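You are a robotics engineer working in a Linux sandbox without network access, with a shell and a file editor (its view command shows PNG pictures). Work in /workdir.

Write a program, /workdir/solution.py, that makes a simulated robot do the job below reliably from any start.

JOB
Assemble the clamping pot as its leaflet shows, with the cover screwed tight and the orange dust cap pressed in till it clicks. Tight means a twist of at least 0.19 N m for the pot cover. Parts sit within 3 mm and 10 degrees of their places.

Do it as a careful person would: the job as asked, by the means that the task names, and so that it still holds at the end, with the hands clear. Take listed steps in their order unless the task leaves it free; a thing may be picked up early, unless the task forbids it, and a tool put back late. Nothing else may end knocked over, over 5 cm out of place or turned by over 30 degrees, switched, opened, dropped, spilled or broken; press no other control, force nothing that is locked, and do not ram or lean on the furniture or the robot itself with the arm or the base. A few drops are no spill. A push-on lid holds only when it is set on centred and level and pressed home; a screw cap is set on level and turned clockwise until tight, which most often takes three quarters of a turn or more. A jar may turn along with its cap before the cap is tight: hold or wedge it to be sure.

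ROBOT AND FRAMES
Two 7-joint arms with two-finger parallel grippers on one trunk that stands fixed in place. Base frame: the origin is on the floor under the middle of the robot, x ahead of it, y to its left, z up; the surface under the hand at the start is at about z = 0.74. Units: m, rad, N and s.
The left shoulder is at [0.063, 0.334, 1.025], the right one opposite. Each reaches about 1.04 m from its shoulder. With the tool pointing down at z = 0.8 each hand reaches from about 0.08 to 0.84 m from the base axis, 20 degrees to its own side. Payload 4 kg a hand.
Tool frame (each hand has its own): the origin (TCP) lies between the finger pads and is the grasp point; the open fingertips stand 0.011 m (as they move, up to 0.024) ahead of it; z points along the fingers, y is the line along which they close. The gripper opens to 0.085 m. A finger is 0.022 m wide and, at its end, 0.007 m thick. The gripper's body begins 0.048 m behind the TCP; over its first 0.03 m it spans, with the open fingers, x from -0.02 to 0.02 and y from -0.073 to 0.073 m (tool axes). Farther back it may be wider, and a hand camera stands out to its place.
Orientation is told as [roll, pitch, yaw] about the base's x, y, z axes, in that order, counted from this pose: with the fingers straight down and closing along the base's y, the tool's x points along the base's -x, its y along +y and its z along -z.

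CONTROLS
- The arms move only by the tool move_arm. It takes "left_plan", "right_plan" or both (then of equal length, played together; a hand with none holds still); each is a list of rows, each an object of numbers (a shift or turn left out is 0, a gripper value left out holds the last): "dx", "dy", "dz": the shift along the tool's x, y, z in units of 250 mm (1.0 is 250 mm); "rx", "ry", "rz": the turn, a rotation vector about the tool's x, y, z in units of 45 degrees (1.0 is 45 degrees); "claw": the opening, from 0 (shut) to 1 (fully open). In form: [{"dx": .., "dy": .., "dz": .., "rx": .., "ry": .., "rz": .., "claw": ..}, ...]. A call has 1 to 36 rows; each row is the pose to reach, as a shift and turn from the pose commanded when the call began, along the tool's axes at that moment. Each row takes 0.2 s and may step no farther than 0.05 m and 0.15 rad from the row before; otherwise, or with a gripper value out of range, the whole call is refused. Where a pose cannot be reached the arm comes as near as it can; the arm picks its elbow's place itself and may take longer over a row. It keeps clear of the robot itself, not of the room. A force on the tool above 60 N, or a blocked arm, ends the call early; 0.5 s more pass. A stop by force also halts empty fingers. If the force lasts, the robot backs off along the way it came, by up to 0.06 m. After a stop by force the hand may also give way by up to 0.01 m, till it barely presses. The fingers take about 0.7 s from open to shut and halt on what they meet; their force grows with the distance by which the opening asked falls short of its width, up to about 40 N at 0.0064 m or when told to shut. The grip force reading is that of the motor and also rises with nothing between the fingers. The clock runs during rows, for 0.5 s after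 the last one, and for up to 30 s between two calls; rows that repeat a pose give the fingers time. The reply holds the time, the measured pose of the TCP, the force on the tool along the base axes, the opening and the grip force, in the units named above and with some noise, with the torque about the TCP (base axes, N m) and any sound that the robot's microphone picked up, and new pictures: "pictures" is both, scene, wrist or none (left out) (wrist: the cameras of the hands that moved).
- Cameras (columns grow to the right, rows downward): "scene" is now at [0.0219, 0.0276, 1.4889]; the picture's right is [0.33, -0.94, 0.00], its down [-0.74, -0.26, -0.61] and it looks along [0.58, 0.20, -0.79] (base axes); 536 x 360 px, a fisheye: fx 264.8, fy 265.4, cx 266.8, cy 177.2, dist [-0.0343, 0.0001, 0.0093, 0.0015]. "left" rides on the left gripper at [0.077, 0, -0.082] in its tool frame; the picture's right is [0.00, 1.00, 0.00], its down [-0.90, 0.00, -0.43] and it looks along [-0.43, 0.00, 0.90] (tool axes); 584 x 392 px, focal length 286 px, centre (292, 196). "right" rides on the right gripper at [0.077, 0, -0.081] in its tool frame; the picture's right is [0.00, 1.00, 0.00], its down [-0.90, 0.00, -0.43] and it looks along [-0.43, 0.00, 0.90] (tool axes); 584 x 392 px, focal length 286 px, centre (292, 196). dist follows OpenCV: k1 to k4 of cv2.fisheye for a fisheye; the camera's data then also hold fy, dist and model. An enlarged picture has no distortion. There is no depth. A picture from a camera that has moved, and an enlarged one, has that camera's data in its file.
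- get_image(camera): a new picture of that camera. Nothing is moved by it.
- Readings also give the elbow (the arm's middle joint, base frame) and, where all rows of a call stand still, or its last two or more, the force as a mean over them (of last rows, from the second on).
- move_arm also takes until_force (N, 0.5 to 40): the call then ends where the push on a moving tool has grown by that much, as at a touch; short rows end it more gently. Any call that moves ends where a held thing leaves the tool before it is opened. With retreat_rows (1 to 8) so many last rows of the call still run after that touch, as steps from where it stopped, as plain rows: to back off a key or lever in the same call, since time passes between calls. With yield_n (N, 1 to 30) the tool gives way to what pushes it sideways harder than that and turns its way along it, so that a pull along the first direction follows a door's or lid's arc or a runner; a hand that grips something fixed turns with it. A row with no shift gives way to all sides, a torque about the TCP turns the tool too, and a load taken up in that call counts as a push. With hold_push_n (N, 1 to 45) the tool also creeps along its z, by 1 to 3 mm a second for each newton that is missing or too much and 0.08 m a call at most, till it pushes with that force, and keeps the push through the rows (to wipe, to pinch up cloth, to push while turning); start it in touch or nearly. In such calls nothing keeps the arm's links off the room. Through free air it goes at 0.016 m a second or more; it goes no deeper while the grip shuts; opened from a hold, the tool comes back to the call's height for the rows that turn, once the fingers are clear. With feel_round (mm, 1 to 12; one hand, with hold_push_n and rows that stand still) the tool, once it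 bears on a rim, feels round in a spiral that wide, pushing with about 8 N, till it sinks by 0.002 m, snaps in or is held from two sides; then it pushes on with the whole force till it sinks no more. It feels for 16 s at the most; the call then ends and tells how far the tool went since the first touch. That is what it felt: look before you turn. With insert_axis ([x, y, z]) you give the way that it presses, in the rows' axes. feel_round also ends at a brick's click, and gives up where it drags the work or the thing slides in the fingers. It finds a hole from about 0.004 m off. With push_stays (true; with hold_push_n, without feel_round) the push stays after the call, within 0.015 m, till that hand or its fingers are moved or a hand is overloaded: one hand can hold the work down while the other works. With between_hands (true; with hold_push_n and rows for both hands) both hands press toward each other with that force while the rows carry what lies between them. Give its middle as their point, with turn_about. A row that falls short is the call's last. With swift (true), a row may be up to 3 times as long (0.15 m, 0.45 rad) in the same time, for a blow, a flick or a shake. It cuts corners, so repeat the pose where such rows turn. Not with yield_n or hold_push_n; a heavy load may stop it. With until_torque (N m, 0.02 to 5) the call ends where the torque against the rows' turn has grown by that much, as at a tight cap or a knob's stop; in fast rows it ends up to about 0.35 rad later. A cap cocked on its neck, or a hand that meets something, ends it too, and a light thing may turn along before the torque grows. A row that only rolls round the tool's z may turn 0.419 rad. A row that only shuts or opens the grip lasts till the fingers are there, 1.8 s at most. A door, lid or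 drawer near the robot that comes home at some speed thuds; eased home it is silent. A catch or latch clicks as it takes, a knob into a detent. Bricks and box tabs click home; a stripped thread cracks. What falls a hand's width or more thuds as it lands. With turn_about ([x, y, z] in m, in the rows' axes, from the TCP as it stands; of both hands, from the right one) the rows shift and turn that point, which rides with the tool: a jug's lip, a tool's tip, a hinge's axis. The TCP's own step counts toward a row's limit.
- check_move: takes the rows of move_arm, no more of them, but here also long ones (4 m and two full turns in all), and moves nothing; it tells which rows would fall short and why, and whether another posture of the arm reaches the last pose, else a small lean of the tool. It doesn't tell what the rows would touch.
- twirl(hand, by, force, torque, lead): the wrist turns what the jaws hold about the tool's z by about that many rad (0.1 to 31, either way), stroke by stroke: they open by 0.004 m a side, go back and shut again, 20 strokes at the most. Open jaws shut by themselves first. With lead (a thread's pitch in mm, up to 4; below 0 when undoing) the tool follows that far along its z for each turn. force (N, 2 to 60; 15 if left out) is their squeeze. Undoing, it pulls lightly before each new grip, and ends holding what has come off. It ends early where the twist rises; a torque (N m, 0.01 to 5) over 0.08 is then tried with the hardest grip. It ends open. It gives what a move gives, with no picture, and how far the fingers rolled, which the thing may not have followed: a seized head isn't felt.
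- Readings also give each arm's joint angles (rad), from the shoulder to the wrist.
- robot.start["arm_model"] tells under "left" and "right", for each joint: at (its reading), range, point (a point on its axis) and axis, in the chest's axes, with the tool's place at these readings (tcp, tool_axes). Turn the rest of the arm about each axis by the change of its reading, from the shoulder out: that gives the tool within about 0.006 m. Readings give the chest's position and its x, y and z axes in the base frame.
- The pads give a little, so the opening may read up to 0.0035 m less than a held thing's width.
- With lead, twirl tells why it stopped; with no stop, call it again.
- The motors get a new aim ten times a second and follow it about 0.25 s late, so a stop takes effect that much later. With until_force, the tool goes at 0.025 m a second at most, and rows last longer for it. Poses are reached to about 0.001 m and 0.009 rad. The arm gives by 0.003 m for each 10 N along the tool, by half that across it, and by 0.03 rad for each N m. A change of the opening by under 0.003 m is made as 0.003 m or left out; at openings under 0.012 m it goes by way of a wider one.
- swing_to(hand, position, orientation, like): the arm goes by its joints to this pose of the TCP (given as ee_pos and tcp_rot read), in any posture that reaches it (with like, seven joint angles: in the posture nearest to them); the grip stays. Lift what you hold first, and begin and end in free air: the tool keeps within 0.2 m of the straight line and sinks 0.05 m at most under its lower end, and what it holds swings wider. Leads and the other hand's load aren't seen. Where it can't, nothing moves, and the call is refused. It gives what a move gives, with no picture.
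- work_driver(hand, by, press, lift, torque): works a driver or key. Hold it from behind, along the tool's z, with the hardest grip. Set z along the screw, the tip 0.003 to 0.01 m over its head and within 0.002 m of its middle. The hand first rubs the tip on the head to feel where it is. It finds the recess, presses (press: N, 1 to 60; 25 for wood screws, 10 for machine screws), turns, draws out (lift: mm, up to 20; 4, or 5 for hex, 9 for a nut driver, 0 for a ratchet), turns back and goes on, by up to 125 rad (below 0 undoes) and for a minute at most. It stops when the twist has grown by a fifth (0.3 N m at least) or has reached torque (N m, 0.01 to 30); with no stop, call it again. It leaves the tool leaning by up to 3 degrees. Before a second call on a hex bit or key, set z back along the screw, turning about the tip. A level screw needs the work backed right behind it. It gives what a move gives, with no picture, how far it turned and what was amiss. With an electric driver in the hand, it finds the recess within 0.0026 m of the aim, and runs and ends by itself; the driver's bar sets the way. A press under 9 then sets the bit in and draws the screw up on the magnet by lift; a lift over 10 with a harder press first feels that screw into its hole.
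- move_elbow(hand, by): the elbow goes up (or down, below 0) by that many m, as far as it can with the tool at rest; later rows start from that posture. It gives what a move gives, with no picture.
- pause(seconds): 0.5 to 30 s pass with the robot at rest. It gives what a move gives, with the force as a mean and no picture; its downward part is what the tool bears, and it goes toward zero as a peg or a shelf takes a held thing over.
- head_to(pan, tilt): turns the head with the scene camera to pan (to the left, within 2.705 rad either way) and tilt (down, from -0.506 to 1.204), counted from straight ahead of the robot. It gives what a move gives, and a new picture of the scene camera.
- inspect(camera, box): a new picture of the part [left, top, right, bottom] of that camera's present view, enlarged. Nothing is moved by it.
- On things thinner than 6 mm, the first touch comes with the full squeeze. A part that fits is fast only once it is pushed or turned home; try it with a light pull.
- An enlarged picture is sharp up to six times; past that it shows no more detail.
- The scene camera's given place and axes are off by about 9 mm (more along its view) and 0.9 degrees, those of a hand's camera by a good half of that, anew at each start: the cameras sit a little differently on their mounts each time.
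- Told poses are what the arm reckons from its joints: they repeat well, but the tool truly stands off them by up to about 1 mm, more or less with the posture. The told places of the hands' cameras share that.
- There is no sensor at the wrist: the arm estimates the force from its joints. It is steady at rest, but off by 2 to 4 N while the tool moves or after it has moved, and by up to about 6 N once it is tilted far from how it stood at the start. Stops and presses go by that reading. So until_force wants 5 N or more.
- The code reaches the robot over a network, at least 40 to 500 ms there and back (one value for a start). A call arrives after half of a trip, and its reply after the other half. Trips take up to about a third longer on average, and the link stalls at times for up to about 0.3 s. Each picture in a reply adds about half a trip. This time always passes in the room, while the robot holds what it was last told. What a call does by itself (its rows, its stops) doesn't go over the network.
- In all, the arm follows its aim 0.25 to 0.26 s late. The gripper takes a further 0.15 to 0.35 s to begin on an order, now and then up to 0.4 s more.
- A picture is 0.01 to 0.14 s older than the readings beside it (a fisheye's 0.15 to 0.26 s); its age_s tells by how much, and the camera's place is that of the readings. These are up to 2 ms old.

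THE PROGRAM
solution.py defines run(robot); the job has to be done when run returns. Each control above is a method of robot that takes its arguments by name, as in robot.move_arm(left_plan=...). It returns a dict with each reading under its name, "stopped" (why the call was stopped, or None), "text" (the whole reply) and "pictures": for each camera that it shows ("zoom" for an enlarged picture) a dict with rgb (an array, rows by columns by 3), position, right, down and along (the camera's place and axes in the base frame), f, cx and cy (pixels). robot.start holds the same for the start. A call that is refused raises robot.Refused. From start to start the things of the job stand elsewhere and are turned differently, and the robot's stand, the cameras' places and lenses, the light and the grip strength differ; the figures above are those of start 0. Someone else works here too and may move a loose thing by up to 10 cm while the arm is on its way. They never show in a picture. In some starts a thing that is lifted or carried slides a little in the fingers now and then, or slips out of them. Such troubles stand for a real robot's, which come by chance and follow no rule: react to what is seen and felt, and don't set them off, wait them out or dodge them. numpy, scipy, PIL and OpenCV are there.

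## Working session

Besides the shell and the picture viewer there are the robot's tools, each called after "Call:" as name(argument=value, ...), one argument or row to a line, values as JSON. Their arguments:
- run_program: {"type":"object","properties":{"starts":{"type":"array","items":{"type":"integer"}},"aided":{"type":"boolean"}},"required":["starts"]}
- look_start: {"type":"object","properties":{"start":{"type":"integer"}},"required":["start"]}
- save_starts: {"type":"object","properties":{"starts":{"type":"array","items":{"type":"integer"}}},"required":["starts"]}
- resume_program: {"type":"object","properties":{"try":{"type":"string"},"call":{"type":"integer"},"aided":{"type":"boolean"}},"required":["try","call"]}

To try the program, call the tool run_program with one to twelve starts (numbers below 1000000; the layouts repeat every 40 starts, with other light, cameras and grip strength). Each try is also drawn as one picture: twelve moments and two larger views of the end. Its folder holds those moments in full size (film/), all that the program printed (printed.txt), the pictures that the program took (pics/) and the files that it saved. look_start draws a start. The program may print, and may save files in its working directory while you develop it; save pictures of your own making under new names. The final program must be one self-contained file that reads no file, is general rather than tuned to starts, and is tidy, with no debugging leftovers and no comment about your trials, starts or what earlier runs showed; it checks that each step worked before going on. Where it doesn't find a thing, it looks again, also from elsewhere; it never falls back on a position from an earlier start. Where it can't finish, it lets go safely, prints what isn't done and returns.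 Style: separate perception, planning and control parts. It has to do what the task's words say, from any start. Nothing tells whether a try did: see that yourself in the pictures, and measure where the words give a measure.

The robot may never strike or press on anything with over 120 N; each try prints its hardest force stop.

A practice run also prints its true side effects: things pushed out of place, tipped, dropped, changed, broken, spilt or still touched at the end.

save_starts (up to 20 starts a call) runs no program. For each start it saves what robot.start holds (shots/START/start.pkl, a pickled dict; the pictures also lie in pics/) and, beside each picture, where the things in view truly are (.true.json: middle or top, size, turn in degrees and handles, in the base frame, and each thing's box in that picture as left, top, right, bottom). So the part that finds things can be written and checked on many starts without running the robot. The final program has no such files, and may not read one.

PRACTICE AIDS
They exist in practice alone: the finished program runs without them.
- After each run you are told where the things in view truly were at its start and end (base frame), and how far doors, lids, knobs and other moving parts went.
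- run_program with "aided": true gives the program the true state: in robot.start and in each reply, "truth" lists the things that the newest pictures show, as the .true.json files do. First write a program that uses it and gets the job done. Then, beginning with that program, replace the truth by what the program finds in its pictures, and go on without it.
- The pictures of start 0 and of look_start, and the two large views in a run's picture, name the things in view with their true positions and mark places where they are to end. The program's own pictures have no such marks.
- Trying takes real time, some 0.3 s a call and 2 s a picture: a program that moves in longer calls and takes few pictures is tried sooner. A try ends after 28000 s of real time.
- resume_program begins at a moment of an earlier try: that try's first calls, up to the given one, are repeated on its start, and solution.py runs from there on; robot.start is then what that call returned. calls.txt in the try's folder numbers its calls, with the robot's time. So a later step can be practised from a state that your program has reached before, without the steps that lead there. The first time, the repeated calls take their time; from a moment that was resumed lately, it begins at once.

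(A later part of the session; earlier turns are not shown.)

```bash
cd /workdir && cat src/25_finding.py
```

```text
# ======================================================================================
# Perception: finding the board and the parts
# ======================================================================================


def find_board(view):
    """The rough pose of the base, from the blue board in a picture of the head camera."""
    top = TopView(view, BOARD_TOP, 4 * MM, bounds=((0.1, -1.0), (1.3, 1.0)))
    blue = (has_colour(top.rgb, BLUE) & top.valid).astype(np.uint8)
    outline = largest_patch(top, cv2.morphologyEx(blue, cv2.MORPH_OPEN, np.ones((3, 3))))
    if outline is None:
        return None
    middle, sides, degrees = cv2.minAreaRect(outline)
    if not np.allclose(sorted(sides), 2 * np.array(BOARD_SLAB.half), atol=0.04):
        return None
    axes = turn(UP * wrap(np.radians(degrees + 90 * (sides[0] > sides[1])), np.pi))
    return Pose([*middle, BOARD_TOP] - axes @ [*BOARD_SLAB.at, 0], axes)


def find_leaflet(view, base):
    """Steps that cover the leaflet, which leans back behind the board, in the base's axes."""
    top = TopView(view, TABLE_TOP, 4 * MM, bounds=(base.p[:2] + (0.08, -0.6), base.p[:2] + (0.3, 0.3)))
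    paper = (has_colour(top.rgb, GREY) & top.valid & (top.rgb.min(-1) > 110)).astype(np.uint8)
    outline = largest_patch(top, cv2.morphologyEx(paper, cv2.MORPH_CLOSE, np.ones((5, 5))))
    if outline is None or np.ptp(outline[:, 1]) < 0.15:
        return []
    foremost = [(outline[outline[:, 1] == y, 0].min(), y, 0.0) for y in np.unique(outline[:, 1])]
    front = base.local(foremost)

    def on_line(yaw):
        beyond = front @ heading(yaw)
        return front[abs(beyond - np.median(beyond)) < 5 * MM]

    yaw = max(np.arange(-0.6, 0.6, 0.02), key=lambda yaw: len(on_line(yaw)))
    foot = on_line(yaw) @ turn(UP * yaw)
    half = 0.05, LEAFLET_WIDTH - np.ptp(foot[:, 1]) / 2
    middle = np.array([foot[:, 0].mean() + half[0], foot[:, 1].min() + np.ptp(foot[:, 1]) / 2, 0])
    return [
        Prism(0.0, LEAFLET_HEIGHT * (k + 1) / 5, 0.0, half, (turn(UP * yaw) @ (middle + [0.024 * k, 0, 0]))[:2], yaw)
        for k in range(5)
    ]


def largest_patch(top, mask):
    """The outline (x, y) of the largest patch of a mask, or None."""
    outlines = cv2.findContours(mask, cv2.RETR_EXTERNAL, cv2.CHAIN_APPROX_NONE)[0]
    if not outlines:
        return None
    columns, rows = max(outlines, key=cv2.contourArea)[:, 0].T
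    return top.points[rows, columns, :2].astype(np.float32)


def gains_by_board(view, rough):
    """The colour gains for a view of the base, from the board round it."""
    top = TopView(view, BOARD_TOP, 2 * MM)
    distance = np.linalg.norm(top.points - rough.p, axis=-1)
    return colour_gains(top.rgb[top.valid & (distance > 0.085) & (distance < 0.11)], BOARD_COLOUR)


def find_base(view, rough):
    """The pose of the base as one close view shows it, or None."""
    top = TopView(view, BOARD_TOP + 22 * MM, MM)
    score = top.ring_likeness([32 * MM], 1.2 * MM) * top.mean(has_colour(top.rgb, GREY), 35 * MM, 50 * MM)
    fits = [
        fit_pose([view], BASE, Pose(point, rough.R).at_height(BOARD_TOP), [5 * MM, 5 * MM, 0.01, 0.015, 0.015, 0.05],
                 4 * MM)
        for point in top.peaks(score, 0.25, 0.03, most=2)
    ]
    pose, quality = max(fits, key=lambda fit: fit[1], default=(None, 0))
    return pose if quality > 0.4 else None


def calibrate(views, poses):
    """Finds how a hand's camera sits askew on its mount, from views of the base taken all round.

    `poses` are the poses of the base that the single views show. Returns the correction of
    the camera, the pose of the base, and the share of its edges that the views then confirm.
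    """
    guess = Pose(np.mean([pose.p for pose in poses], axis=0), turn(UP * poses[0].yaw)).at_height(BOARD_TOP)
    spread = [5 * MM, 5 * MM, 0.01, 0.01, 0.01, 0.01, 0.03, 0.03, 0.1]

    def unpack(values):
        return Pose(values[:3], turn(values[3:6])), guess @ Pose([*values[6:8], 0], turn(UP * values[8]))

    def misses(values):
        skew, base = unpack(values)
        return np.concatenate([found.misses((found.view.camera @ skew).inverse() @ base) for found in matches])

    values = np.zeros(9)
    for reach, tolerance in [(0.5, 20), (0.5, 2), (2, 0.7), (1, 0.3), (0.5, 0.2)]:
        matches = [match(view, BASE, pose, reach * MM) for view, pose in zip(views, poses)]
        values = solve(misses, values, spread, tolerance * MM)
        skew, base = unpack(values)
        if tolerance < 10:
            poses = [view.camera @ (view.camera @ skew).inverse() @ base for view in views]
    return skew, base, np.mean([agreement(view, BASE, pose) for view, pose in zip(views, poses)])


class Sighting:
    """A part, and where it was last seen or put. One under an overhang has a level `way_in` to it."""

    def __init__(self, part, pose, quality=1.0, way_in=None):
        self.part, self.pose, self.quality, self.way_in = part, pose, quality, way_in

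    def solids(self):
        return [prism.placed(self.pose) for prism in self.part.body]

    @property
    def lies(self):
        return self.part in FALLEN_TILTS and self.pose.tilt > np.pi / 4


class Bench:
    """What is known about the work place: its fixed things, the loose parts and the fitted ones.

    `clutter` stands for foreign things round the part in work, `misses` for grips that came to nothing.
    """

    def __init__(self, base, walls):
        self.base, self.walls = base, walls
        self.loose, self.fitted, self.clutter, self.misses = [], [], [], []

    def with_moved(self, seen, there):
        """The bench as it would be with one loose part elsewhere."""
        bench = Bench(self.base, self.walls)
        bench.loose, bench.fitted = [other for other in self.loose if other is not seen] + [there], self.fitted
        return bench

    def riders(self, seen):
        """The loose parts that lie on a disc, except balls that are in the cage's pockets already."""
        pockets = [seen.pose @ seat for seat in BALL_SEATS] if seen.part is CAGE else []
        return [
            other for other in self.loose
            if other is not seen and not seen.part.small and gap(other.pose.p, seen.pose.p) < seen.part.radius
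            and not (other.part is BALL and any(sits_in(other, pocket) for pocket in pockets))
        ]

    def neighbours(self, seen):
        """The loose parts that may be in the way of a grip on a part, nearest first."""
        room = {other: gap(other.pose.p, seen.pose.p) - other.part.radius - seen.part.radius for other in self.loose}
        return sorted((other for other in self.loose if other is not seen and room[other] < 0.025), key=room.get)

    def remove(self, seen):
        """Forgets a loose part that is taken away, with all that it carries."""
        self.loose = [other for other in self.loose if gap(other.pose.p, seen.pose.p) > 0.9 * seen.part.radius]

    def note_fitted(self, seen, seat):
        """Counts a loose part as fitted, level in its seat."""
        axes = turn(UP * seen.pose.yaw) if seen.part is CAGE else seat.R
        self.loose.remove(seen)
        self.fitted.append(Sighting(seen.part, Pose(seen.pose.p, axes).at_height(seat.p[2])))

    def solids(self, without=None, clutter=True):
        fixed = placed(BOARD.body + BASE.body + self.walls, self.base) + (self.clutter if clutter else [])
        return fixed + [prism for seen in self.loose + self.fitted if seen is not without for prism in seen.solids()]

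    def support(self, points, part):
        """The height of the surface that would bear a part with its middle over these points."""
        discs = [seen for seen in self.loose + self.fitted if not seen.part.small and seen.part is not part]
        bearers = [(BOARD, self.base), (BASE, self.base)] + [(seen.part, seen.pose) for seen in discs if part.small]
        level = np.full(np.shape(points)[:-1], TABLE_TOP)
        for shape, pose in bearers:
            tops = [np.where(solid.aside(points) < 0, solid.high, 0) for solid in placed(shape.body, pose)]
            surface = np.max(tops, axis=0)
            for hollow in placed(shape.hollows, pose) if part.small else []:
                surface = np.where(hollow.aside(points) < -3.5 * MM, hollow.low, surface)
            level = np.maximum(level, surface)
        return level

    def resting(self, view, point, part, axes=np.eye(3), above=0.0):
        """The pose of a part at rest whose middle, or a point `above` it, is seen at `point`."""
        levels = np.arange(TABLE_TOP + 0.1, TABLE_TOP - 2 * MM, -MM)
        ray = np.array([view.along_ray(point, z) for z in levels + part.stance(axes) + above])
        first = np.argmax(self.support(ray, part) > levels - 0.5 * MM)
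        return Pose(ray[first] - UP * above, axes)

    def update(self, view, level=BOARD_TOP):
        """Replaces what was known about the loose parts in a view by what it shows."""
        self.loose = [seen for seen in self.loose if not view.shows(seen.pose.p, seen.part.radius + 0.012)]
        shown = []
        for finder in (find_discs, find_springs, find_balls):
            for seen in finder(view, self, level):
                if any(same_thing(view, seen, other) for other in shown):
                    continue
                shown.append(seen)
                if not any(other.part is seen.part and same_thing(view, seen, other) for other in self.fitted):
                    self.loose = [other for other in self.loose if not same_thing(view, seen, other)] + [seen]
        return [seen for seen in shown if seen in self.loose]


def placed(prisms, pose):
    return [prism.placed(pose) for prism in prisms]


def same_thing(view, seen, other):
    """Whether two sightings are alike in size and lie on one line of sight."""
    smaller, larger = sorted((seen.part.radius, other.part.radius))
    apart = gap(view.along_ray(seen.pose.p, other.pose.p[2]), other.pose.p)
    return larger < 1.5 * smaller and apart < 1.4 * smaller


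# For each disc: the height of its face, the circles on it, its colour and where that shows (mm).
DISC_LOOKS = {
    CAGE: (5.5, [28.4, 12], BRASS, (13, 27)),
    PISTON: (2.5, [28.4], GREY, (13, 26)),
    COVER: (35, [25, 10.2], GREY, (12, 23)),
    CAP: (0, [15], ORANGE, (0, 12)),
}


def find_discs(view, bench, level):
    """Finds the cage, the piston, the cover and the dust cap by their round edges."""
    found = find_fallen_cap(view, bench, level)
    for part, (face, radii, colour, band) in DISC_LOOKS.items():
        top = TopView(view, level + part.half_height + face * MM, 0.8 * MM)
        tinted = top.mean(has_colour(top.rgb, colour), *np.multiply(band, MM)) > (0.15 if part is CAGE else 0.7)
        score = top.ring_likeness(np.multiply(radii, MM), 1.5 * MM) * tinted
        for point in top.peaks(score, 0.2, part.radius, most=3):
            guess = Pose(point - UP * face * MM, cage_axes(top, point) if part is CAGE else None)
            pose, quality = fit_leaning([view], part, guess, [6 * MM, 6 * MM, 8 * MM], 4 * MM)
            if quality > 0.6 and view.shows(pose.p, part.radius / 2):
                found.append(Sighting(part, pose, quality))
    return sorted(found, key=lambda seen: (seen.part is not CAGE, -seen.quality))


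def cage_axes(top, middle):
    """How the cage with its middle here is turned, by where its three pockets are."""
    pockets = top.ring_likeness([6.8 * MM], MM)
    turns = [turn(UP * yaw) for yaw in np.arange(0, 2 * np.pi / 3, 0.04)]
    places = np.array([[middle + axes @ seat.p for seat in BALL_SEATS] for axes in turns])
    return turns[np.argmax(top.read(pockets, places).sum(1))]


CAP_ATTITUDES = [np.eye(3)] + [tipped(tilt, k * np.pi / 15) for tilt, k in product(FALLEN_TILTS[CAP], range(30))]


def find_fallen_cap(view, bench, level):
    """Finds the dust cap lying on its side, by the shape of an orange patch and then by its edges."""
    top, orange = TopView(view, level + 14 * MM, MM), has_colour(view.rgb, ORANGE)
    for point in top.peaks(top.mean(has_colour(top.rgb, ORANGE), 0, 17 * MM), 0.45, 0.03, most=1):
        guesses = [slide(view, bench, CAP, orange, bench.resting(view, point, CAP, axes)) for axes in CAP_ATTITUDES]
        fits = [
            (*fit_pose([view], CAP, guess, [MM, MM, MM, 0.05, 0.05, 0.1], 1.5 * MM), overlap)
            for guess, overlap in sorted(guesses, key=lambda pair: -pair[1])[:6]
        ]
        pose, quality, overlap = max(fits, key=lambda fit: fit[1] + 2 * fit[2])
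        seen = Sighting(CAP, pose, quality)
        if seen.lies and quality > 0.4 and overlap > 0.8 and view.shows(pose.p, CAP.radius):
            return [seen]
    return []


SPRING_ATTITUDES = [np.eye(3)] + [tipped(np.pi / 2, k * np.pi / 12) for k in range(12)]


def find_springs(view, bench, level):
    """Finds the springs, standing or lying, by the shape of the yellow patches."""
    _, labels = cv2.connectedComponents(view.yellow)
    cut_off = np.r_[labels[0], labels[-1], labels[:, 0], labels[:, -1]]
    yellow = view.yellow & ~np.isin(labels, cut_off)
    for seen in bench.loose + bench.fitted:
        if seen.part is CAGE:
            yellow[view.silhouette(seen.pose.apply(CAGE.surface), MM) > 0] = 0
    found = []
    for _ in range(10):
        _, labels, stats, middles = cv2.connectedComponentsWithStats(yellow)
        if len(stats) < 2:
            break
        patch = 1 + np.argmax(stats[1:, cv2.CC_STAT_AREA])
        point = view.ground_point(middles[patch], level + 0.01)
        if stats[patch, cv2.CC_STAT_AREA] < (6 * MM * view.scale(point)) ** 2:
            break
        guesses = [bench.resting(view, point, SPRING, axes) for axes in SPRING_ATTITUDES]
        guess, overlap = max((slide(view, bench, SPRING, yellow, pose) for pose in guesses), key=lambda pair: pair[1])
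        pose, quality = fit_pose([view], SPRING, guess, [3 * MM, 3 * MM, MM, 0.03, 0.03, 0.2], 1.5 * MM)
        if overlap + quality > 0.6:
            found.append(Sighting(SPRING, pose, quality))
            yellow[view.silhouette(pose.apply(SPRING.surface), MM) > 0] = 0
        else:
            yellow[labels == patch] = 0
    return found


def slide(view, bench, part, mask, pose):
    """Slides a part's silhouette to where it best covers a mask; returns pose and overlap."""
    body, halo = (np.max([view.silhouette(pose.apply(rims), by) for rims in part.rims], axis=0) for by in (0, 2 * MM))
    bore = part is SPRING and np.logical_and(*(view.silhouette(pose.apply(circle(3.5, z)[0]), 0) for z in (-11, 11)))
    middle, reach = tuple(np.round(view.project(pose.p))), int((part.radius + 0.01) * view.scale(pose.p))
    pattern = cv2.getRectSubPix(np.float32(2.0 * body - halo - 2.0 * bore), (2 * reach + 1,) * 2, middle)
    window = cv2.getRectSubPix(np.float32(mask), (4 * reach + 1,) * 2, middle)
    _, overlap, _, corner = cv2.minMaxLoc(cv2.matchTemplate(window, pattern, cv2.TM_CCORR))
    point = view.ground_point(view.project(pose.p) + corner - reach, pose.p[2])
    return bench.resting(view, point, part, pose.R), overlap / max(np.sum(pattern > 0), 1)


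def find_balls(view, bench, level):
    """Finds the balls: a glint in the middle of a grey, round patch."""
    top = TopView(view, level + BALL.radius, 0.5 * MM)
    whiteness = top.rgb.min(-1)
    glint = top.mean(whiteness, 0, 1.1 * MM)
    around = cv2.dilate(glint, np.uint8(abs(abs(top.spots(4 * MM)) - 3.9 * MM) < 0.3 * MM))
    rounded = cv2.dilate(top.ring_likeness([4.6 * MM, 6 * MM], 0.5 * MM), np.ones((7, 7))) > 0.33
    grey = (top.mean(has_colour(top.rgb, GREY), 1.5 * MM, 3.2 * MM) > 0.85) & (glint > 120)
    pins = bench.base.apply(np.c_[PINS, [11.4, 11.4]] * MM)
    found = []
    for point in top.peaks((glint - around) / (glint + 30) * rounded * grey, 0.17, 8 * MM):
        if all(gap(view.along_ray(point, pin[2]), pin) > 4 * MM for pin in pins):
            guess = bench.resting(view, point, BALL)
            pose, quality = fit_pose([view], BALL, guess, [2 * MM, 2 * MM, 0, 0, 0, 0], 1.5 * MM)
            if quality > 0.35:
                found.append(Sighting(BALL, bench.resting(view, pose.p, BALL), quality))
    return found


def centre_ball(view, middle, along, across):
    """Shifts a ball by up to two vectors, either way, to where its contour shows best; returns place and contrast."""
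    steps = np.linspace(-1, 1, 33)
    places = np.array([middle + a * along + b * across for a, b in product(steps, steps)])
    facing = circle(1, 0)[0] @ turn(arc_between(UP, unit(view.camera.p - middle))).T
    inner, outer = (sample(view.bright, view.project(places[:, None] + radius * facing)) for radius in (5.4, 6.5))
    contrast = np.tanh(np.linalg.norm(inner - outer, axis=-1) / 30).mean(1)
    return places[contrast.argmax()], float(contrast.max())


def find_tucked_ball(view, bench, point):
    """Finds a ball in the shade near a point, in a view from low down: a grey glint in a dark disc."""
    size = view.scale(point) * MM
    tones = cv2.GaussianBlur(view.bright, (0, 0), 1.2 * size)
    whiteness = tones.min(-1)
    peaks = (whiteness == cv2.dilate(whiteness, np.ones((int(6 * size),) * 2))) & (np.ptp(tones, axis=-1) < 22)
    ring, found = circle(8.5, 0)[:1, :, :2] / MM * size, []
    for row, column in np.argwhere(peaks):
        glint = whiteness[row, column] - np.percentile(sample(whiteness, ring + [column, row]), 80)
        middle = view.ground_point([column, row], TABLE_TOP + BALL.radius)
        if glint > 20 and gap(middle, point) < 0.09:
            ahead = heading(bearing(middle - view.camera.p))
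            middle, contrast = centre_ball(view, middle, 10 * MM * ahead, 4 * MM * cross(UP, ahead))
            if contrast > 0.55 and bench.support(middle, BALL) == TABLE_TOP and view.shows(middle, BALL.radius):
                found.append(Sighting(BALL, Pose(middle), contrast, way_in=0.035 * ahead))
    return max(found, key=lambda seen: seen.quality, default=None)


def find_clutter(view, bench, seen):
    """Boxes that fence off the red and the bright grey things on the table round a part."""
    bounds = seen.pose.p[:2] - seen.part.radius - 0.04, seen.pose.p[:2] + seen.part.radius + 0.04
    top = TopView(view, TABLE_TOP + 12 * MM, MM, bounds)
    foreign = top.valid & (has_colour(top.rgb, RED) | has_colour(top.rgb, GREY) & (top.rgb.min(-1) > 130))
    for solid in bench.solids(clutter=False):
        foreign &= solid.aside(top.points) > 3 * MM
    points, boxes = top.points[cv2.morphologyEx(np.uint8(foreign), cv2.MORPH_OPEN, np.ones((4, 4))) > 0], []
    while len(points) and len(boxes) < 5:
        nearest = points[np.argmin(np.linalg.norm((points - seen.pose.p)[:, :2], axis=1))]
        away = bearing(nearest - seen.pose.p)
        middle = nearest + 0.01 * heading(away)
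        boxes.append(Prism(TABLE_TOP, TABLE_TOP + 22 * MM, 0.0, (0.01, 0.015), middle[:2], away))
        points = points[boxes[-1].aside(points) > 2 * MM]
    return boxes


def measure(from_above, close_up, bench, seen):
    """Refines a sighting from two directions. A part that is all but level on its support is made so."""
    part, views = seen.part, [from_above, close_up]
    spread = [3 * MM, 3 * MM, 4 * MM]
    if part.small:
        tilt = 0.15 if part is SPRING else 0.0
        pose, _ = fit_pose(views, part, seen.pose, [*spread, tilt, tilt, 0.1], 2.5 * MM)
    else:
        pose, _ = fit_leaning(views, part, seen.pose, spread, 2.5 * MM)
    axis = -pose.axis if pose.axis[2] < 0 else pose.axis
    level = unit(axis * [1, 1, 0]) if seen.lies else UP
    flat = Pose(pose.p, turn(arc_between(axis, level)) @ pose.R)
    flat = flat.at_height(float(bench.support(pose.p, part)) + part.stance(flat.R))
    if np.linalg.norm(axis - level) < (0.12 if part.small else 0.07) and abs(flat.p[2] - pose.p[2]) < 3 * MM:
        pose, _ = fit_pose(views, part, flat, [2 * MM, 2 * MM, 0, 0, 0, 0.1], MM)
    near, quality = fit_pose([close_up], part, pose, [MM, MM, 0, 0, 0, 0], MM)
    return Sighting(part, Pose((pose.p + near.p) / 2, pose.R), quality)


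def measure_in_hand(view, part, tool, held):
    """Where a part sits in the fingers, given where it was gripped; also returns the fit's quality."""
    gripped = tool @ held
    if part is BALL:
        middle, contrast = centre_ball(view, gripped.p, 5 * MM * tool.R[:, 0], 2.5 * MM * tool.R[:, 1])
        return Pose(tool.local(middle), held.R), contrast

    def best_fit(guesses, spread, reach):
        fits = [fit_pose([view], part, guess, spread, reach, tool.R) for guess in guesses]
        return max(fits, key=lambda fit: fit[1] - 20 * np.linalg.norm(fit[0].p - gripped.p))

    beside = [gripped.shifted(tool.R[:, :2] @ corner * 1.2 * MM) for corner in CORNERS]
    pose, quality = best_fit([gripped] + beside, [0.7 * MM, 0.7 * MM, 0.1 * MM, 0, 0, 0], 1.5 * MM)
    if quality < 0.75:
        sunk = [Pose(gripped.p - UP * depth * MM, turn(tilt * tool.R[:, 1]) @ gripped.R)
                for depth, tilt in product((0, 4, 8), (0, 0.3, -0.3))]
        slid, better = best_fit(sunk, [1.2 * MM, 1.2 * MM, 4 * MM, 0, 0.15, 0], 3 * MM)
        if better > quality + 0.2:
            pose, quality = slid, better
    return tool.inverse() @ pose, quality


def height_over(view, part, seat):
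    """How high a part stands over its seat, from a slanting view; None if it isn't seen there."""
    spread = [0.3 * MM, 0.3 * MM, 4 * MM, 0.05, 0.05, 0]
    fits = [fit_pose([view], part, seat.raised(by * MM), spread, 2.5 * MM) for by in (0, 4)]
    pose, quality = max(fits, key=lambda fit: fit[1])
    return pose.p[2] - seat.p[2] if quality > 0.4 else None


def between_pads(held):
    """A pose in the tool's axes as the closing pads leave it: centred and square between them."""
    square = turn(arc_between(held.axis, unit(held.axis * [1, 0, 1])))
    return Pose(held.p * [1, 0, 1], square @ held.R)


def sits_in(seen, seat):
    """Whether a part seen from above is in a seat."""
    askew = abs(wrap(seen.pose.yaw - seat.yaw, 2 * np.pi / 3)) if seen.part is CAGE else 0.0
    return gap(seen.pose.p, seat.p) < 2.6 * MM and seen.pose.tilt < 0.12 and askew < 0.14
```

Call:
run_program(
  starts=[236,237,238,239,240,241,242,243,244,246,247,262],
)

```text
start 236: the program ran to its end; ended at 698 s after 336 calls; force stops 0; side effects: none; picture: runs/056_start236/film.png
truly, at the start (base frame, m): die spring middle [0.444, 0.188, 0.759], turned -44.0 degrees; die spring middle [0.501, 0.044, 0.759], turned 41.0 degrees; die spring middle [0.577, -0.018, 0.759], turned -67.0 degrees; die spring middle [0.417, -0.011, 0.759], turned -120.0 degrees; pot piston middle [0.414, 0.1, 0.756], turned 159.0 degrees; ball cage middle [0.663, 0.037, 0.753], turned -21.0 degrees; steel ball middle [0.449, -0.002, 0.754], turned -55.0 degrees; steel ball middle [0.686, -0.047, 0.746], turned -27.0 degrees; steel ball middle [0.667, 0.025, 0.765], turned -144.0 degrees; pot cover middle [0.61, -0.257, 0.783], turned -71.0 degrees; dust cap middle [0.5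, -0.238, 0.759], turned 173.0 degrees; clamping pot base middle [0.55, -0.13, 0.772], turned -90.0 degrees; pot kit board middle [0.52, -0.13, 0.75], turned -90.0 degrees; leaflet middle [0.801, -0.297, 0.873], turned -92.0 degrees; sliding jaw middle [0.61, 0.378, 0.751], turned 92.0 degrees
truly, at the end (base frame, m): die spring middle [0.565, -0.146, 0.772], turned -65.0 degrees; die spring middle [0.535, -0.146, 0.772], turned -58.0 degrees; die spring middle [0.565, -0.115, 0.772], turned -97.0 degrees; die spring middle [0.535, -0.116, 0.772], turned -119.0 degrees; pot piston middle [0.55, -0.13, 0.791], turned 158.0 degrees; ball cage middle [0.549, -0.129, 0.799], turned -89.0 degrees; steel ball middle [0.539, -0.112, 0.804], turned -58.0 degrees; steel ball middle [0.54, -0.147, 0.804], turned -137.0 degrees; pot cover middle [0.55, -0.13, 0.795], turned -71.0 degrees; dust cap middle [0.55, -0.13, 0.834], turned 174.0 degrees; fixed jaw middle [0.61, 0.442, 0.751], turned 92.0 degrees; sliding jaw middle [0.61, 0.378, 0.751], turned 92.0 degrees
clean

start 237: the program ran to its end; ended at 822 s after 342 calls; force stops 0; side effects: none; picture: runs/056_start237/film.png
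truly, at the start (base frame, m): die spring middle [0.622, -0.043, 0.759], turned -71.0 degrees; die spring middle [0.462, -0.058, 0.759], turned -61.0 degrees; die spring middle [0.533, -0.047, 0.759], turned 63.0 degrees; die spring middle [0.579, -0.013, 0.759], turned -75.0 degrees; pot piston middle [0.514, 0.155, 0.756], turned 26.0 degrees; ball cage middle [0.472, 0.04, 0.753], turned -122.0 degrees; steel ball middle [0.531, 0.224, 0.746], turned -67.0 degrees; steel ball middle [0.631, 0.146, 0.766], turned 126.0 degrees; steel ball middle [0.695, 0.132, 0.754], turned -177.0 degrees; pot cover middle [0.584, -0.255, 0.783], turned -40.0 degrees; dust cap middle [0.646, -0.4, 0.759], turned 103.0 degrees; clamping pot base middle [0.6, -0.13, 0.772], turned -90.0 degrees; pot kit board middle [0.57, -0.13, 0.75], turned -90.0 degrees
truly, at the end (base frame, m): die spring middle [0.615, -0.115, 0.772], turned -62.0 degrees; die spring middle [0.615, -0.145, 0.772], turned -132.0 degrees; die spring middle [0.586, -0.115, 0.772], turned -7.0 degrees; die spring middle [0.585, -0.144, 0.772], turned -56.0 degrees; pot piston middle [0.6, -0.13, 0.791], turned 16.0 degrees; ball cage middle [0.6, -0.13, 0.799], turned -91.0 degrees; steel ball middle [0.59, -0.147, 0.804], turned -38.0 degrees; steel ball middle [0.59, -0.112, 0.804], turned 125.0 degrees; steel ball middle [0.621, -0.13, 0.804], turned 173.0 degrees; pot cover middle [0.6, -0.13, 0.795], turned -41.0 degrees; dust cap middle [0.6, -0.13, 0.834], turned 113.0 degrees; fixed jaw middle [0.66, 0.442, 0.751], turned 92.0 degrees
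clean

start 238: the program ran to its end; ended at 740 s after 319 calls; force stops 0; side effects: none; picture: runs/056_start238/film.png
truly, at the start (base frame, m): die spring middle [0.607, 0.242, 0.759], turned 33.0 degrees; die spring middle [0.655, 0.118, 0.759], turned -2.0 degrees; die spring middle [0.572, 0.206, 0.759], turned 7.0 degrees; die spring middle [0.509, 0.13, 0.759], turned 26.0 degrees; pot piston middle [0.643, 0.042, 0.756], turned 96.0 degrees; ball cage middle [0.456, 0.046, 0.753], turned 57.0 degrees; steel ball middle [0.548, 0.019, 0.754], turned 84.0 degrees; steel ball middle [0.633, 0.203, 0.754], turned -93.0 degrees; steel ball middle [0.621, 0.16, 0.754], turned 139.0 degrees; pot cover middle [0.584, -0.367, 0.783], turned 2.0 degrees; dust cap middle [0.543, -0.257, 0.759], turned -91.0 degrees; clamping pot base middle [0.55, -0.08, 0.772], turned -90.0 degrees; pot kit board middle [0.52, -0.08, 0.75], turned -90.0 degrees; sliding jaw middle [0.61, 0.428, 0.751], turned 92.0 degrees; clamping knob middle [0.697, 0.408, 0.758], turned -90.0 degrees; leaflet middle [0.82, -0.295, 0.873], turned -80.0 degrees
truly, at the end (base frame, m): die spring middle [0.565, -0.095, 0.772], turned -6.0 degrees; die spring middle [0.535, -0.065, 0.772], turned -23.0 degrees; die spring middle [0.535, -0.095, 0.772], turned 57.0 degrees; die spring middle [0.565, -0.065, 0.772], turned 85.0 degrees; pot piston middle [0.55, -0.08, 0.791], turned 96.0 degrees; ball cage middle [0.55, -0.08, 0.799], turned 30.0 degrees; steel ball middle [0.57, -0.08, 0.804], turned 86.0 degrees; steel ball middle [0.54, -0.098, 0.804], turned -91.0 degrees; steel ball middle [0.54, -0.062, 0.804], turned 123.0 degrees; pot cover middle [0.55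, -0.08, 0.795], turned 0.0 degrees; dust cap middle [0.55, -0.08, 0.835], turned -92.0 degrees; fixed jaw middle [0.61, 0.492, 0.751], turned 92.0 degrees; sliding jaw middle [0.61, 0.428, 0.751], turned 92.0 degrees
clean

start 239: the program ran to its end; ended at 746 s after 326 calls; force stops 0; side effects: none; picture: runs/056_start239/film.png
truly, at the start (base frame, m): die spring middle [0.572, 0.224, 0.751], turned -154.0 degrees; die spring middle [0.596, -0.05, 0.759], turned -118.0 degrees; die spring middle [0.612, 0.23, 0.751], turned -47.0 degrees; die spring middle [0.578, 0.179, 0.759], turned -175.0 degrees; pot piston middle [0.742, 0.217, 0.755], turned -62.0 degrees; ball cage middle [0.525, -0.011, 0.753], turned 134.0 degrees; steel ball middle [0.551, 0.124, 0.754], turned -59.0 degrees; steel ball middle [0.704, 0.05, 0.766], turned -50.0 degrees; steel ball middle [0.727, -0.024, 0.754], turned -22.0 degrees; pot cover middle [0.572, -0.389, 0.783], turned -163.0 degrees; dust cap middle [0.691, -0.355, 0.759], turned 130.0 degrees; clamping pot base middle [0.65, -0.13, 0.772], turned -90.0 degrees; pot kit board middle [0.62, -0.13, 0.75], turned -90.0 degrees; sliding jaw middle [0.71, 0.378, 0.751], turned 92.0 degrees; fixed jaw middle [0.71, 0.442, 0.751], turned 92.0 degrees; clamping knob middle [0.797, 0.358, 0.758], turned -90.0 degrees
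truly, at the end (base frame, m): die spring middle [0.635, -0.145, 0.772], turned -164.0 degrees; die spring middle [0.666, -0.115, 0.772], turned -109.0 degrees; die spring middle [0.665, -0.145, 0.772], turned -139.0 degrees; die spring middle [0.635, -0.115, 0.772], turned 104.0 degrees; pot piston middle [0.65, -0.13, 0.791], turned -144.0 degrees; ball cage middle [0.651, -0.13, 0.799], turned 149.0 degrees; steel ball middle [0.64, -0.147, 0.804], turned -59.0 degrees; steel ball middle [0.671, -0.131, 0.804], turned -42.0 degrees; pot cover middle [0.65, -0.13, 0.795], turned -153.0 degrees; dust cap middle [0.65, -0.13, 0.834], turned 130.0 degrees
clean

start 240: the program ran to its end; ended at 699 s after 327 calls; force stops 0; side effects: none; picture: runs/056_start240/film.png
truly, at the start (base frame, m): die spring middle [0.501, 0.261, 0.759], turned -99.0 degrees; die spring middle [0.666, 0.214, 0.759], turned -38.0 degrees; die spring middle [0.74, 0.195, 0.759], turned -88.0 degrees; die spring middle [0.723, 0.244, 0.759], turned -19.0 degrees; pot piston middle [0.58, 0.169, 0.756], turned 136.0 degrees; ball cage middle [0.736, 0.13, 0.753], turned 54.0 degrees; steel ball middle [0.672, 0.334, 0.754], turned -143.0 degrees; steel ball middle [0.792, 0.302, 0.746], turned 29.0 degrees; steel ball middle [0.547, 0.278, 0.754], turned 48.0 degrees; pot cover middle [0.633, -0.203, 0.783], turned -130.0 degrees; dust cap middle [0.518, -0.163, 0.759], turned 125.0 degrees; pot kit board middle [0.62, 0.02, 0.75], turned -90.0 degrees; clamping pot base middle [0.65, 0.02, 0.772], turned -90.0 degrees; sliding jaw middle [0.71, 0.528, 0.751], turned 92.0 degrees
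truly, at the end (base frame, m): die spring middle [0.665, 0.005, 0.772], turned -130.0 degrees; die spring middle [0.635, 0.034, 0.772], turned -79.0 degrees; die spring middle [0.666, 0.035, 0.772], turned -36.0 degrees; die spring middle [0.635, 0.005, 0.772], turned -126.0 degrees; pot piston middle [0.65, 0.02, 0.791], turned 136.0 degrees; ball cage middle [0.651, 0.019, 0.799], turned 30.0 degrees; steel ball middle [0.64, 0.002, 0.804], turned -142.0 degrees; steel ball middle [0.671, 0.019, 0.804], turned 27.0 degrees; steel ball middle [0.64, 0.037, 0.804], turned 116.0 degrees; pot cover middle [0.65, 0.02, 0.795], turned -131.0 degrees; dust cap middle [0.65, 0.02, 0.834], turned 125.0 degrees
clean

start 241: the program ran to its end; ended at 689 s after 328 calls; force stops 0; side effects: none; picture: runs/056_start241/film.png
truly, at the start (base frame, m): die spring middle [0.722, 0.129, 0.759], turned 50.0 degrees; die spring middle [0.639, 0.112, 0.759], turned 59.0 degrees; die spring middle [0.725, 0.076, 0.759], turned -101.0 degrees; die spring middle [0.642, 0.166, 0.751], turned 20.0 degrees; pot piston middle [0.742, 0.007, 0.756], turned 71.0 degrees; ball cage middle [0.597, -0.07, 0.753], turned 96.0 degrees; steel ball middle [0.654, -0.054, 0.754], turned 168.0 degrees; steel ball middle [0.521, -0.031, 0.754], turned -51.0 degrees; steel ball middle [0.73, -0.094, 0.754], turned 103.0 degrees; pot cover middle [0.481, -0.351, 0.783], turned 53.0 degrees; dust cap middle [0.597, -0.308, 0.761], turned 47.0 degrees; clamping pot base middle [0.65, -0.18, 0.772], turned -90.0 degrees; pot kit board middle [0.62, -0.18, 0.75], turned -90.0 degrees
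truly, at the end (base frame, m): die spring middle [0.636, -0.195, 0.772], turned 51.0 degrees; die spring middle [0.636, -0.165, 0.772], turned 60.0 degrees; die spring middle [0.666, -0.165, 0.772], turned -62.0 degrees; die spring middle [0.666, -0.195, 0.772], turned -70.0 degrees; pot piston middle [0.65, -0.18, 0.791], turned 71.0 degrees; ball cage middle [0.65, -0.181, 0.799], turned 29.0 degrees; steel ball middle [0.64, -0.163, 0.804], turned 159.0 degrees; steel ball middle [0.671, -0.18, 0.804], turned -48.0 degrees; pot cover middle [0.65, -0.18, 0.795], turned 53.0 degrees; dust cap middle [0.65, -0.18, 0.834], turned 56.0 degrees
clean

start 242: the program ran to its end; ended at 779 s after 367 calls; force stops 0; side effects: none; picture: runs/056_start242/film.png
truly, at the start (base frame, m): die spring middle [0.554, 0.154, 0.759], turned -91.0 degrees; die spring middle [0.727, 0.029, 0.759], turned 148.0 degrees; die spring middle [0.618, 0.047, 0.759], turned 123.0 degrees; die spring middle [0.614, 0.169, 0.751], turned -81.0 degrees; pot piston middle [0.501, -0.047, 0.756], turned 159.0 degrees; ball cage middle [0.701, 0.177, 0.75], turned -90.0 degrees; steel ball middle [0.697, -0.082, 0.754], turned -31.0 degrees; steel ball middle [0.763, 0.063, 0.754], turned -84.0 degrees; steel ball middle [0.721, 0.102, 0.754], turned -31.0 degrees; pot cover middle [0.726, -0.438, 0.783], turned 161.0 degrees; dust cap middle [0.554, -0.282, 0.759], turned -17.0 degrees; sliding jaw middle [0.71, 0.328, 0.751], turned 92.0 degrees; pot kit board middle [0.62, -0.18, 0.75], turned -90.0 degrees; clamping pot base middle [0.65, -0.18, 0.772], turned -90.0 degrees; fixed jaw middle [0.71, 0.392, 0.751], turned 92.0 degrees; clamping knob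 middle [0.797, 0.308, 0.758], turned -90.0 degrees
truly, at the end (base frame, m): die spring middle [0.635, -0.195, 0.772], turned -91.0 degrees; die spring middle [0.635, -0.165, 0.772], turned 84.0 degrees; die spring middle [0.666, -0.195, 0.772], turned -161.0 degrees; pot piston middle [0.65, -0.18, 0.791], turned 159.0 degrees; ball cage middle [0.65, -0.18, 0.799], turned 147.0 degrees; steel ball middle [0.641, -0.163, 0.804], turned -50.0 degrees; steel ball middle [0.639, -0.198, 0.804], turned -79.0 degrees; steel ball middle [0.67, -0.182, 0.804], turned -30.0 degrees; pot cover middle [0.65, -0.18, 0.795], turned 162.0 degrees; dust cap middle [0.65, -0.18, 0.834], turned -27.0 degrees
clean

start 243: the program ran to its end; ended at 701 s after 334 calls; force stops 0; side effects: none; picture: runs/056_start243/film.png
truly, at the start (base frame, m): die spring middle [0.615, 0.218, 0.751], turned -34.0 degrees; die spring middle [0.695, 0.074, 0.759], turned -116.0 degrees; die spring middle [0.558, -0.045, 0.759], turned 50.0 degrees; die spring middle [0.681, -0.052, 0.759], turned 170.0 degrees; pot piston middle [0.528, 0.145, 0.756], turned 103.0 degrees; ball cage middle [0.711, 0.208, 0.752], turned 109.0 degrees; steel ball middle [0.582, 0.181, 0.754], turned -174.0 degrees; steel ball middle [0.477, -0.024, 0.754], turned 120.0 degrees; steel ball middle [0.683, -0.018, 0.754], turned -61.0 degrees; pot cover middle [0.644, -0.407, 0.783], turned -11.0 degrees; dust cap middle [0.562, -0.381, 0.759], turned 123.0 degrees; clamping pot base middle [0.6, -0.13, 0.772], turned -90.0 degrees; pot kit board middle [0.57, -0.13, 0.75], turned -90.0 degrees; leaflet middle [0.874, -0.295, 0.873], turned -93.0 degrees
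truly, at the end (base frame, m): die spring middle [0.615, -0.145, 0.772], turned -64.0 degrees; die spring middle [0.585, -0.144, 0.772], turned -106.0 degrees; die spring middle [0.616, -0.115, 0.772], turned 58.0 degrees; die spring middle [0.585, -0.115, 0.772], turned 110.0 degrees; pot piston middle [0.6, -0.13, 0.791], turned 93.0 degrees; ball cage middle [0.6, -0.131, 0.799], turned 30.0 degrees; steel ball middle [0.59, -0.148, 0.804], turned 180.0 degrees; steel ball middle [0.59, -0.113, 0.804], turned 124.0 degrees; pot cover middle [0.6, -0.13, 0.795], turned -1.0 degrees; dust cap middle [0.6, -0.13, 0.834], turned 133.0 degrees; fixed jaw middle [0.66, 0.442, 0.751], turned 92.0 degrees
clean

start 244: the program ran to its end; ended at 752 s after 336 calls; force stops 0; side effects: none; picture: runs/056_start244/film.png
truly, at the start (base frame, m): die spring middle [0.401, 0.256, 0.759], turned 64.0 degrees; die spring middle [0.539, 0.332, 0.751], turned 67.0 degrees; die spring middle [0.654, 0.058, 0.759], turned -125.0 degrees; die spring middle [0.481, 0.162, 0.759], turned 93.0 degrees; pot piston middle [0.458, 0.27, 0.756], turned 16.0 degrees; ball cage middle [0.607, 0.323, 0.751], turned 149.0 degrees; steel ball middle [0.49, 0.118, 0.754], turned -174.0 degrees; steel ball middle [0.484, 0.134, 0.754], turned -83.0 degrees; steel ball middle [0.587, 0.214, 0.766], turned -3.0 degrees; pot cover middle [0.392, -0.202, 0.783], turned 80.0 degrees; dust cap middle [0.602, -0.284, 0.759], turned 15.0 degrees; clamping pot base middle [0.55, -0.03, 0.772], turned -90.0 degrees; pot kit board middle [0.52, -0.03, 0.75], turned -90.0 degrees; sliding jaw middle [0.61, 0.478, 0.751], turned 92.0 degrees; clamping knob middle [0.697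, 0.458, 0.758], turned -90.0 degrees; fixed jaw middle [0.61, 0.542, 0.751], turned 92.0 degrees
truly, at the end (base frame, m): die spring middle [0.534, -0.044, 0.772], turned 124.0 degrees; die spring middle [0.565, -0.046, 0.772], turned 27.0 degrees; die spring middle [0.566, -0.015, 0.772], turned -45.0 degrees; die spring middle [0.535, -0.015, 0.772], turned 53.0 degrees; pot piston middle [0.55, -0.03, 0.791], turned 19.0 degrees; ball cage middle [0.55, -0.031, 0.799], turned 29.0 degrees; steel ball middle [0.57, -0.031, 0.804], turned -179.0 degrees; steel ball middle [0.54, -0.013, 0.804], turned -81.0 degrees; steel ball middle [0.54, -0.048, 0.804], turned -4.0 degrees; pot cover middle [0.55, -0.03, 0.795], turned 80.0 degrees; dust cap middle [0.55, -0.03, 0.834], turned 15.0 degrees; fixed jaw middle [0.61, 0.542, 0.751], turned 92.0 degrees; sliding jaw middle [0.61, 0.478, 0.751], turned 92.0 degrees
clean

start 246: the program ran to its end; ended at 711 s after 316 calls; force stops 0; side effects: none; picture: runs/056_start246/film.png
truly, at the start (base frame, m): die spring middle [0.62, 0.104, 0.759], turned 151.0 degrees; die spring middle [0.669, 0.298, 0.759], turned -115.0 degrees; die spring middle [0.68, 0.117, 0.759], turned 126.0 degrees; die spring middle [0.611, 0.235, 0.759], turned -104.0 degrees; pot piston middle [0.513, 0.18, 0.756], turned -32.0 degrees; ball cage middle [0.659, 0.374, 0.751], turned 75.0 degrees; steel ball middle [0.782, 0.319, 0.746], turned 87.0 degrees; steel ball middle [0.564, 0.106, 0.754], turned -145.0 degrees; steel ball middle [0.503, 0.252, 0.754], turned -54.0 degrees; pot cover middle [0.455, -0.107, 0.781], turned 59.0 degrees; dust cap middle [0.613, -0.255, 0.759], turned 18.0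 degrees; pot kit board middle [0.62, 0.02, 0.75], turned -90.0 degrees; clamping pot base middle [0.65, 0.02, 0.772], turned -90.0 degrees; sliding jaw middle [0.71, 0.528, 0.751], turned 92.0 degrees; fixed jaw middle [0.71, 0.592, 0.751], turned 92.0 degrees
truly, at the end (base frame, m): die spring middle [0.666, 0.034, 0.772], turned -151.0 degrees; die spring middle [0.666, 0.004, 0.772], turned -165.0 degrees; die spring middle [0.636, 0.035, 0.772], turned 105.0 degrees; die spring middle [0.635, 0.006, 0.772], turned -55.0 degrees; pot piston middle [0.65, 0.02, 0.791], turned -31.0 degrees; ball cage middle [0.65, 0.019, 0.799], turned 29.0 degrees; steel ball middle [0.67, 0.019, 0.804], turned 77.0 degrees; steel ball middle [0.64, 0.037, 0.804], turned -141.0 degrees; steel ball middle [0.639, 0.002, 0.804], turned -65.0 degrees; pot cover middle [0.65, 0.02, 0.795], turned 59.0 degrees; dust cap middle [0.65, 0.02, 0.834], turned 19.0 degrees
clean

start 247: the program ran to its end; ended at 841 s after 362 calls; force stops 0; side effects: none; picture: runs/056_start247/film.png
truly, at the start (base frame, m): die spring middle [0.736, 0.136, 0.759], turned 29.0 degrees; die spring middle [0.828, 0.118, 0.751], turned -136.0 degrees; die spring middle [0.65, 0.119, 0.759], turned 170.0 degrees; die spring middle [0.553, -0.057, 0.759], turned 27.0 degrees; pot piston middle [0.559, 0.083, 0.756], turned 47.0 degrees; ball cage middle [0.61, -0.035, 0.753], turned -70.0 degrees; steel ball middle [0.606, -0.055, 0.758], turned 112.0 degrees; steel ball middle [0.707, -0.086, 0.754], turned -23.0 degrees; steel ball middle [0.826, 0.052, 0.746], turned -102.0 degrees; pot cover middle [0.785, -0.415, 0.783], turned 33.0 degrees; dust cap middle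 [0.694, -0.363, 0.759], turned 134.0 degrees; pot kit board middle [0.67, -0.18, 0.75], turned -90.0 degrees; clamping pot base middle [0.7, -0.18, 0.772], turned -90.0 degrees; sliding jaw middle [0.76, 0.328, 0.751], turned 92.0 degrees; fixed jaw middle [0.76, 0.392, 0.751], turned 92.0 degrees; clamping knob middle [0.847, 0.308, 0.758], turned -90.0 degrees
truly, at the end (base frame, m): die spring middle [0.685, -0.194, 0.772], turned 60.0 degrees; die spring middle [0.715, -0.195, 0.772], turned -154.0 degrees; die spring middle [0.685, -0.165, 0.772], turned 91.0 degrees; die spring middle [0.716, -0.165, 0.772], turned 36.0 degrees; pot piston middle [0.7, -0.18, 0.791], turned 46.0 degrees; ball cage middle [0.7, -0.18, 0.799], turned -91.0 degrees; steel ball middle [0.69, -0.197, 0.804], turned 103.0 degrees; steel ball middle [0.691, -0.162, 0.804], turned -26.0 degrees; steel ball middle [0.721, -0.18, 0.804], turned -103.0 degrees; pot cover middle [0.7, -0.18, 0.795], turned 43.0 degrees; dust cap middle [0.7, -0.18, 0.835], turned 133.0 degrees
clean

start 262: the program ran to its end; ended at 697 s after 330 calls; force stops 0; side effects: none; picture: runs/056_start262/film.png
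truly, at the start (base frame, m): die spring middle [0.607, 0.006, 0.759], turned -2.0 degrees; die spring middle [0.41, 0.239, 0.759], turned 139.0 degrees; die spring middle [0.679, 0.201, 0.751], turned -166.0 degrees; die spring middle [0.508, 0.044, 0.759], turned -146.0 degrees; pot piston middle [0.439, 0.034, 0.756], turned 60.0 degrees; ball cage middle [0.493, 0.273, 0.751], turned 113.0 degrees; steel ball middle [0.571, 0.108, 0.754], turned 85.0 degrees; steel ball middle [0.584, 0.165, 0.766], turned 14.0 degrees; steel ball middle [0.401, 0.157, 0.754], turned -100.0 degrees; pot cover middle [0.608, -0.323, 0.783], turned -132.0 degrees; dust cap middle [0.391, -0.284, 0.759], turned 29.0 degrees; clamping pot base middle [0.55, -0.08, 0.772], turned -90.0 degrees; pot kit board middle [0.52, -0.08, 0.75], turned -90.0 degrees; sliding jaw middle [0.61, 0.428, 0.751], turned 92.0 degrees; clamping knob middle [0.697, 0.408, 0.758], turned -90.0 degrees; towel middle [0.796, 0.145, 0.759], its own corners [[0.779, 0.136, 0.741], [0.737, 0.061, 0.752], [0.846, 0.06, 0.741], [0.881, 0.263, 0.741]], 25% lying open
truly, at the end (base frame, m): die spring middle [0.566, -0.065, 0.772], turned 68.0 degrees; die spring middle [0.564, -0.096, 0.772], turned 121.0 degrees; die spring middle [0.535, -0.096, 0.772], turned -107.0 degrees; die spring middle [0.535, -0.065, 0.772], turned -156.0 degrees; pot piston middle [0.55, -0.08, 0.791], turned 60.0 degrees; ball cage middle [0.551, -0.08, 0.799], turned 29.0 degrees; steel ball middle [0.571, -0.08, 0.804], turned -18.0 degrees; steel ball middle [0.541, -0.062, 0.804], turned 14.0 degrees; steel ball middle [0.54, -0.097, 0.804], turned -96.0 degrees; pot cover middle [0.55, -0.08, 0.795], turned -133.0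 degrees; dust cap middle [0.55, -0.08, 0.835], turned 28.0 degrees; fixed jaw middle [0.61, 0.492, 0.751], turned 92.0 degrees; sliding jaw middle [0.61, 0.428, 0.751], turned 92.0 degrees
clean
```

```bash
cd /workdir && for s in 236 237 238 239 240 241 242 243 244 246 247 262; do echo -n "$s: "; grep empty runs/056_start$s/log.txt | awk '{print $4}' | tr '\n' ' '; grep -c "torque asked" runs/056_start$s/log.txt | tr '\n' ' '; grep -c snap runs/056_start$s/log.txt; done; tail -45 runs/056_start262/log.txt | cut -c1-260; grep -h "!" runs/055_start224/log.txt runs/055_start235/log.txt | cut -c1-200
```

```text
236: 3 2 1 0 0 0 2 1 0 0 0 1 1
237: 3 2 1 0 0 0 2 1 0 0 0 1 1
238: 3 2 1 0 0 0 2 1 0 0 0 1 1
239: 3 2 1 0 0 0 2 1 0 0 0 1 1
240: 3 2 1 0 0 0 2 1 0 0 0 1 1
241: 3 2 1 0 0 0 2 1 0 0 0 1 1
242: 3 2 1 0 0 0 2 1 0 0 0 1 1
243: 3 2 1 0 0 0 2 1 0 0 0 1 1
244: 3 2 1 0 0 0 2 1 0 0 0 1 1
246: 3 2 1 0 0 0 2 1 0 0 0 1 1
247: 3 2 1 0 0 0 2 1 0 0 0 1 1
262: 3 2 1 0 0 0 2 1 0 0 0 1 1
 477.7 #260   see bal[-9.7,18.7,56] q0.7 bal[21.6,0.7,56] q0.8 bal[-10,-17.5,56] q0.8
 477.7 #260   empty 0
 477.7 #260 >> Done: put the three balls into the cage.
 484.4 #262 park left [-0.52, 0.14, 0.23, 1.78, -0.03, 1.23, 0.05]
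 488.0 #264   see cov[57.9,-243,35.3] q1.0
 491.4 #266   measure cover [57.9, -242.9, 35.0] t0 y-2 d [-0.0, 0.1, -0.3] q0.95 
 491.4 #266 MOVE cover right final merit -0.0 open 66 pick [57.9, -242.9, 79.3] t0 y-0 place [0.0, 0.0, 96.3] t0 y-0
 497.4 #270   feel False dz 0.1 dxy [0.2, 0.0] F [0.0, 0.0, -2.0]
 499.5 #271   fingers 0.0 -> 52.1
 500.9 #272   feel False dz 0.1 dxy [0.3, 0.0] F [-0.0, 0.0, -3.0]
 504.8 #274   inhand d [-0.2, 0.2, -0.0] rot 0.0 q0.80  
 508.8 #277   home [-0.5, -0.2, -0.1] 0.003
 511.6 #278   feel False dz 0.0 dxy [0.9, 0.7] F [-2.0, 0.0, -2.0]
 515.3 #281   home [-0.7, 0.5, 0.2] 0.005
 520.7 #283   feel True dz 2.5 dxy [0.4, -0.6] F [1.0, 0.0, -1.0]
 522.5 #284   fingers 61.5 -> 61.2
 528.2 #287   see cov[-0.1,0.1,51.8] q1.0
 528.2 #287   empty 0
 535.2 #291   home [0.2, 0.4, -0.3] 0.005
 537.5 #292   feel False dz 0.3 dxy [-0.2, 0.1] F [0.0, 0.0, -1.0]
 537.5 #293     twirl  ['fingers rolled: 12.008'] 
 587.9 #294     twirl the twist at the wrist rose to the torque asked for ['fingers rolled: 6.475'] 
 631.3 #295   fingers 65.5 -> 65.3
 635.0 #297   fingers 85.0 -> 85.2
 635.0 #298   height 0.3 
 635.0 #298 >> Done: screw the cover tight.
 639.9 #300   see dus[-159.3,-203.8,11.3] q0.9
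 643.5 #302   measure dust cap [-159.0, -203.8, 11.5] t0 y-0 d [0.2, -0.0, 0.2] q0.89 
 643.5 #302 MOVE dust cap right final merit -0.0 open 37 pick [-159.0, -203.8, 37.8] t0 y10 place [0.0, 0.0, 113.3] t0 y10
 649.7 #306   feel False dz -0.2 dxy [0.3, 0.0] F [0.0, -1.0, -1.0]
 651.6 #307   fingers 0.0 -> 22.1
 653.0 #308   feel False dz 0.3 dxy [0.4, 0.2] F [0.0, 0.0, 1.0]
 656.9 #310   inhand d [0.2, 0.4, 0.0] rot 0.0 q0.77  
 663.8 #314   feel False dz 3.4 dxy [0.0, 0.0] F [-1.0, -1.0, 5.0]
 663.8 #315     move_arm  ['heard: snap'] snap
 665.0 #315   fingers 32.0 -> 32.4
 670.7 #318   see dus[-0.5,0.5,86.2] q1.0
 670.7 #318   empty 0
 678.2 #322   home [0.6, 0.7, 0.1] 0.002
 680.6 #323   feel False dz 0.0 dxy [-0.6, -0.2] F [0.0, 0.0, 0.0]
 690.8 #327   fingers 85.0 -> 85.2
 690.8 #328   height 2.3 
 690.8 #328 >> Done: press the dust cap in.
 697.1 #330 park right [-0.51, 0.14, 0.24, 1.78, -0.04, 1.23, 0.06]
 697.1 #330 end cpu 27
 293.0 #164    ! the fingers met something over the cage q [0.36, 0.63, -0.1, 2.06, 0.13, 0.45, -0.02] at [410.0, 164.0, 774.0]
 303.9 #169    ! the cage doesn't look as it did from above q [0.58, 0.93, -0.11, 1.18, 0.1, 1.04, -0.17] at [550.0, 28.0, 810.0]
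 312.1 #174    ! the cage is no longer where it was q [0.83, 0.52, 0.09, 1.34, 0.14, 1.11, -0.8] at [497.0, 28.0, 1000.0]
 528.7 #293    ! the fingers closed to 2 mm on the ball q [0.04, 1.3, -0.37, 0.57, 0.39, 1.01, -0.08] at [849.0, 222.0, 769.0]
 538.0 #298    ! the ball is no longer where it was q [0.05, 0.9, -0.36, 0.71, 0.36, 1.27, -0.3] at [782.0, 224.0, 996.0]
```

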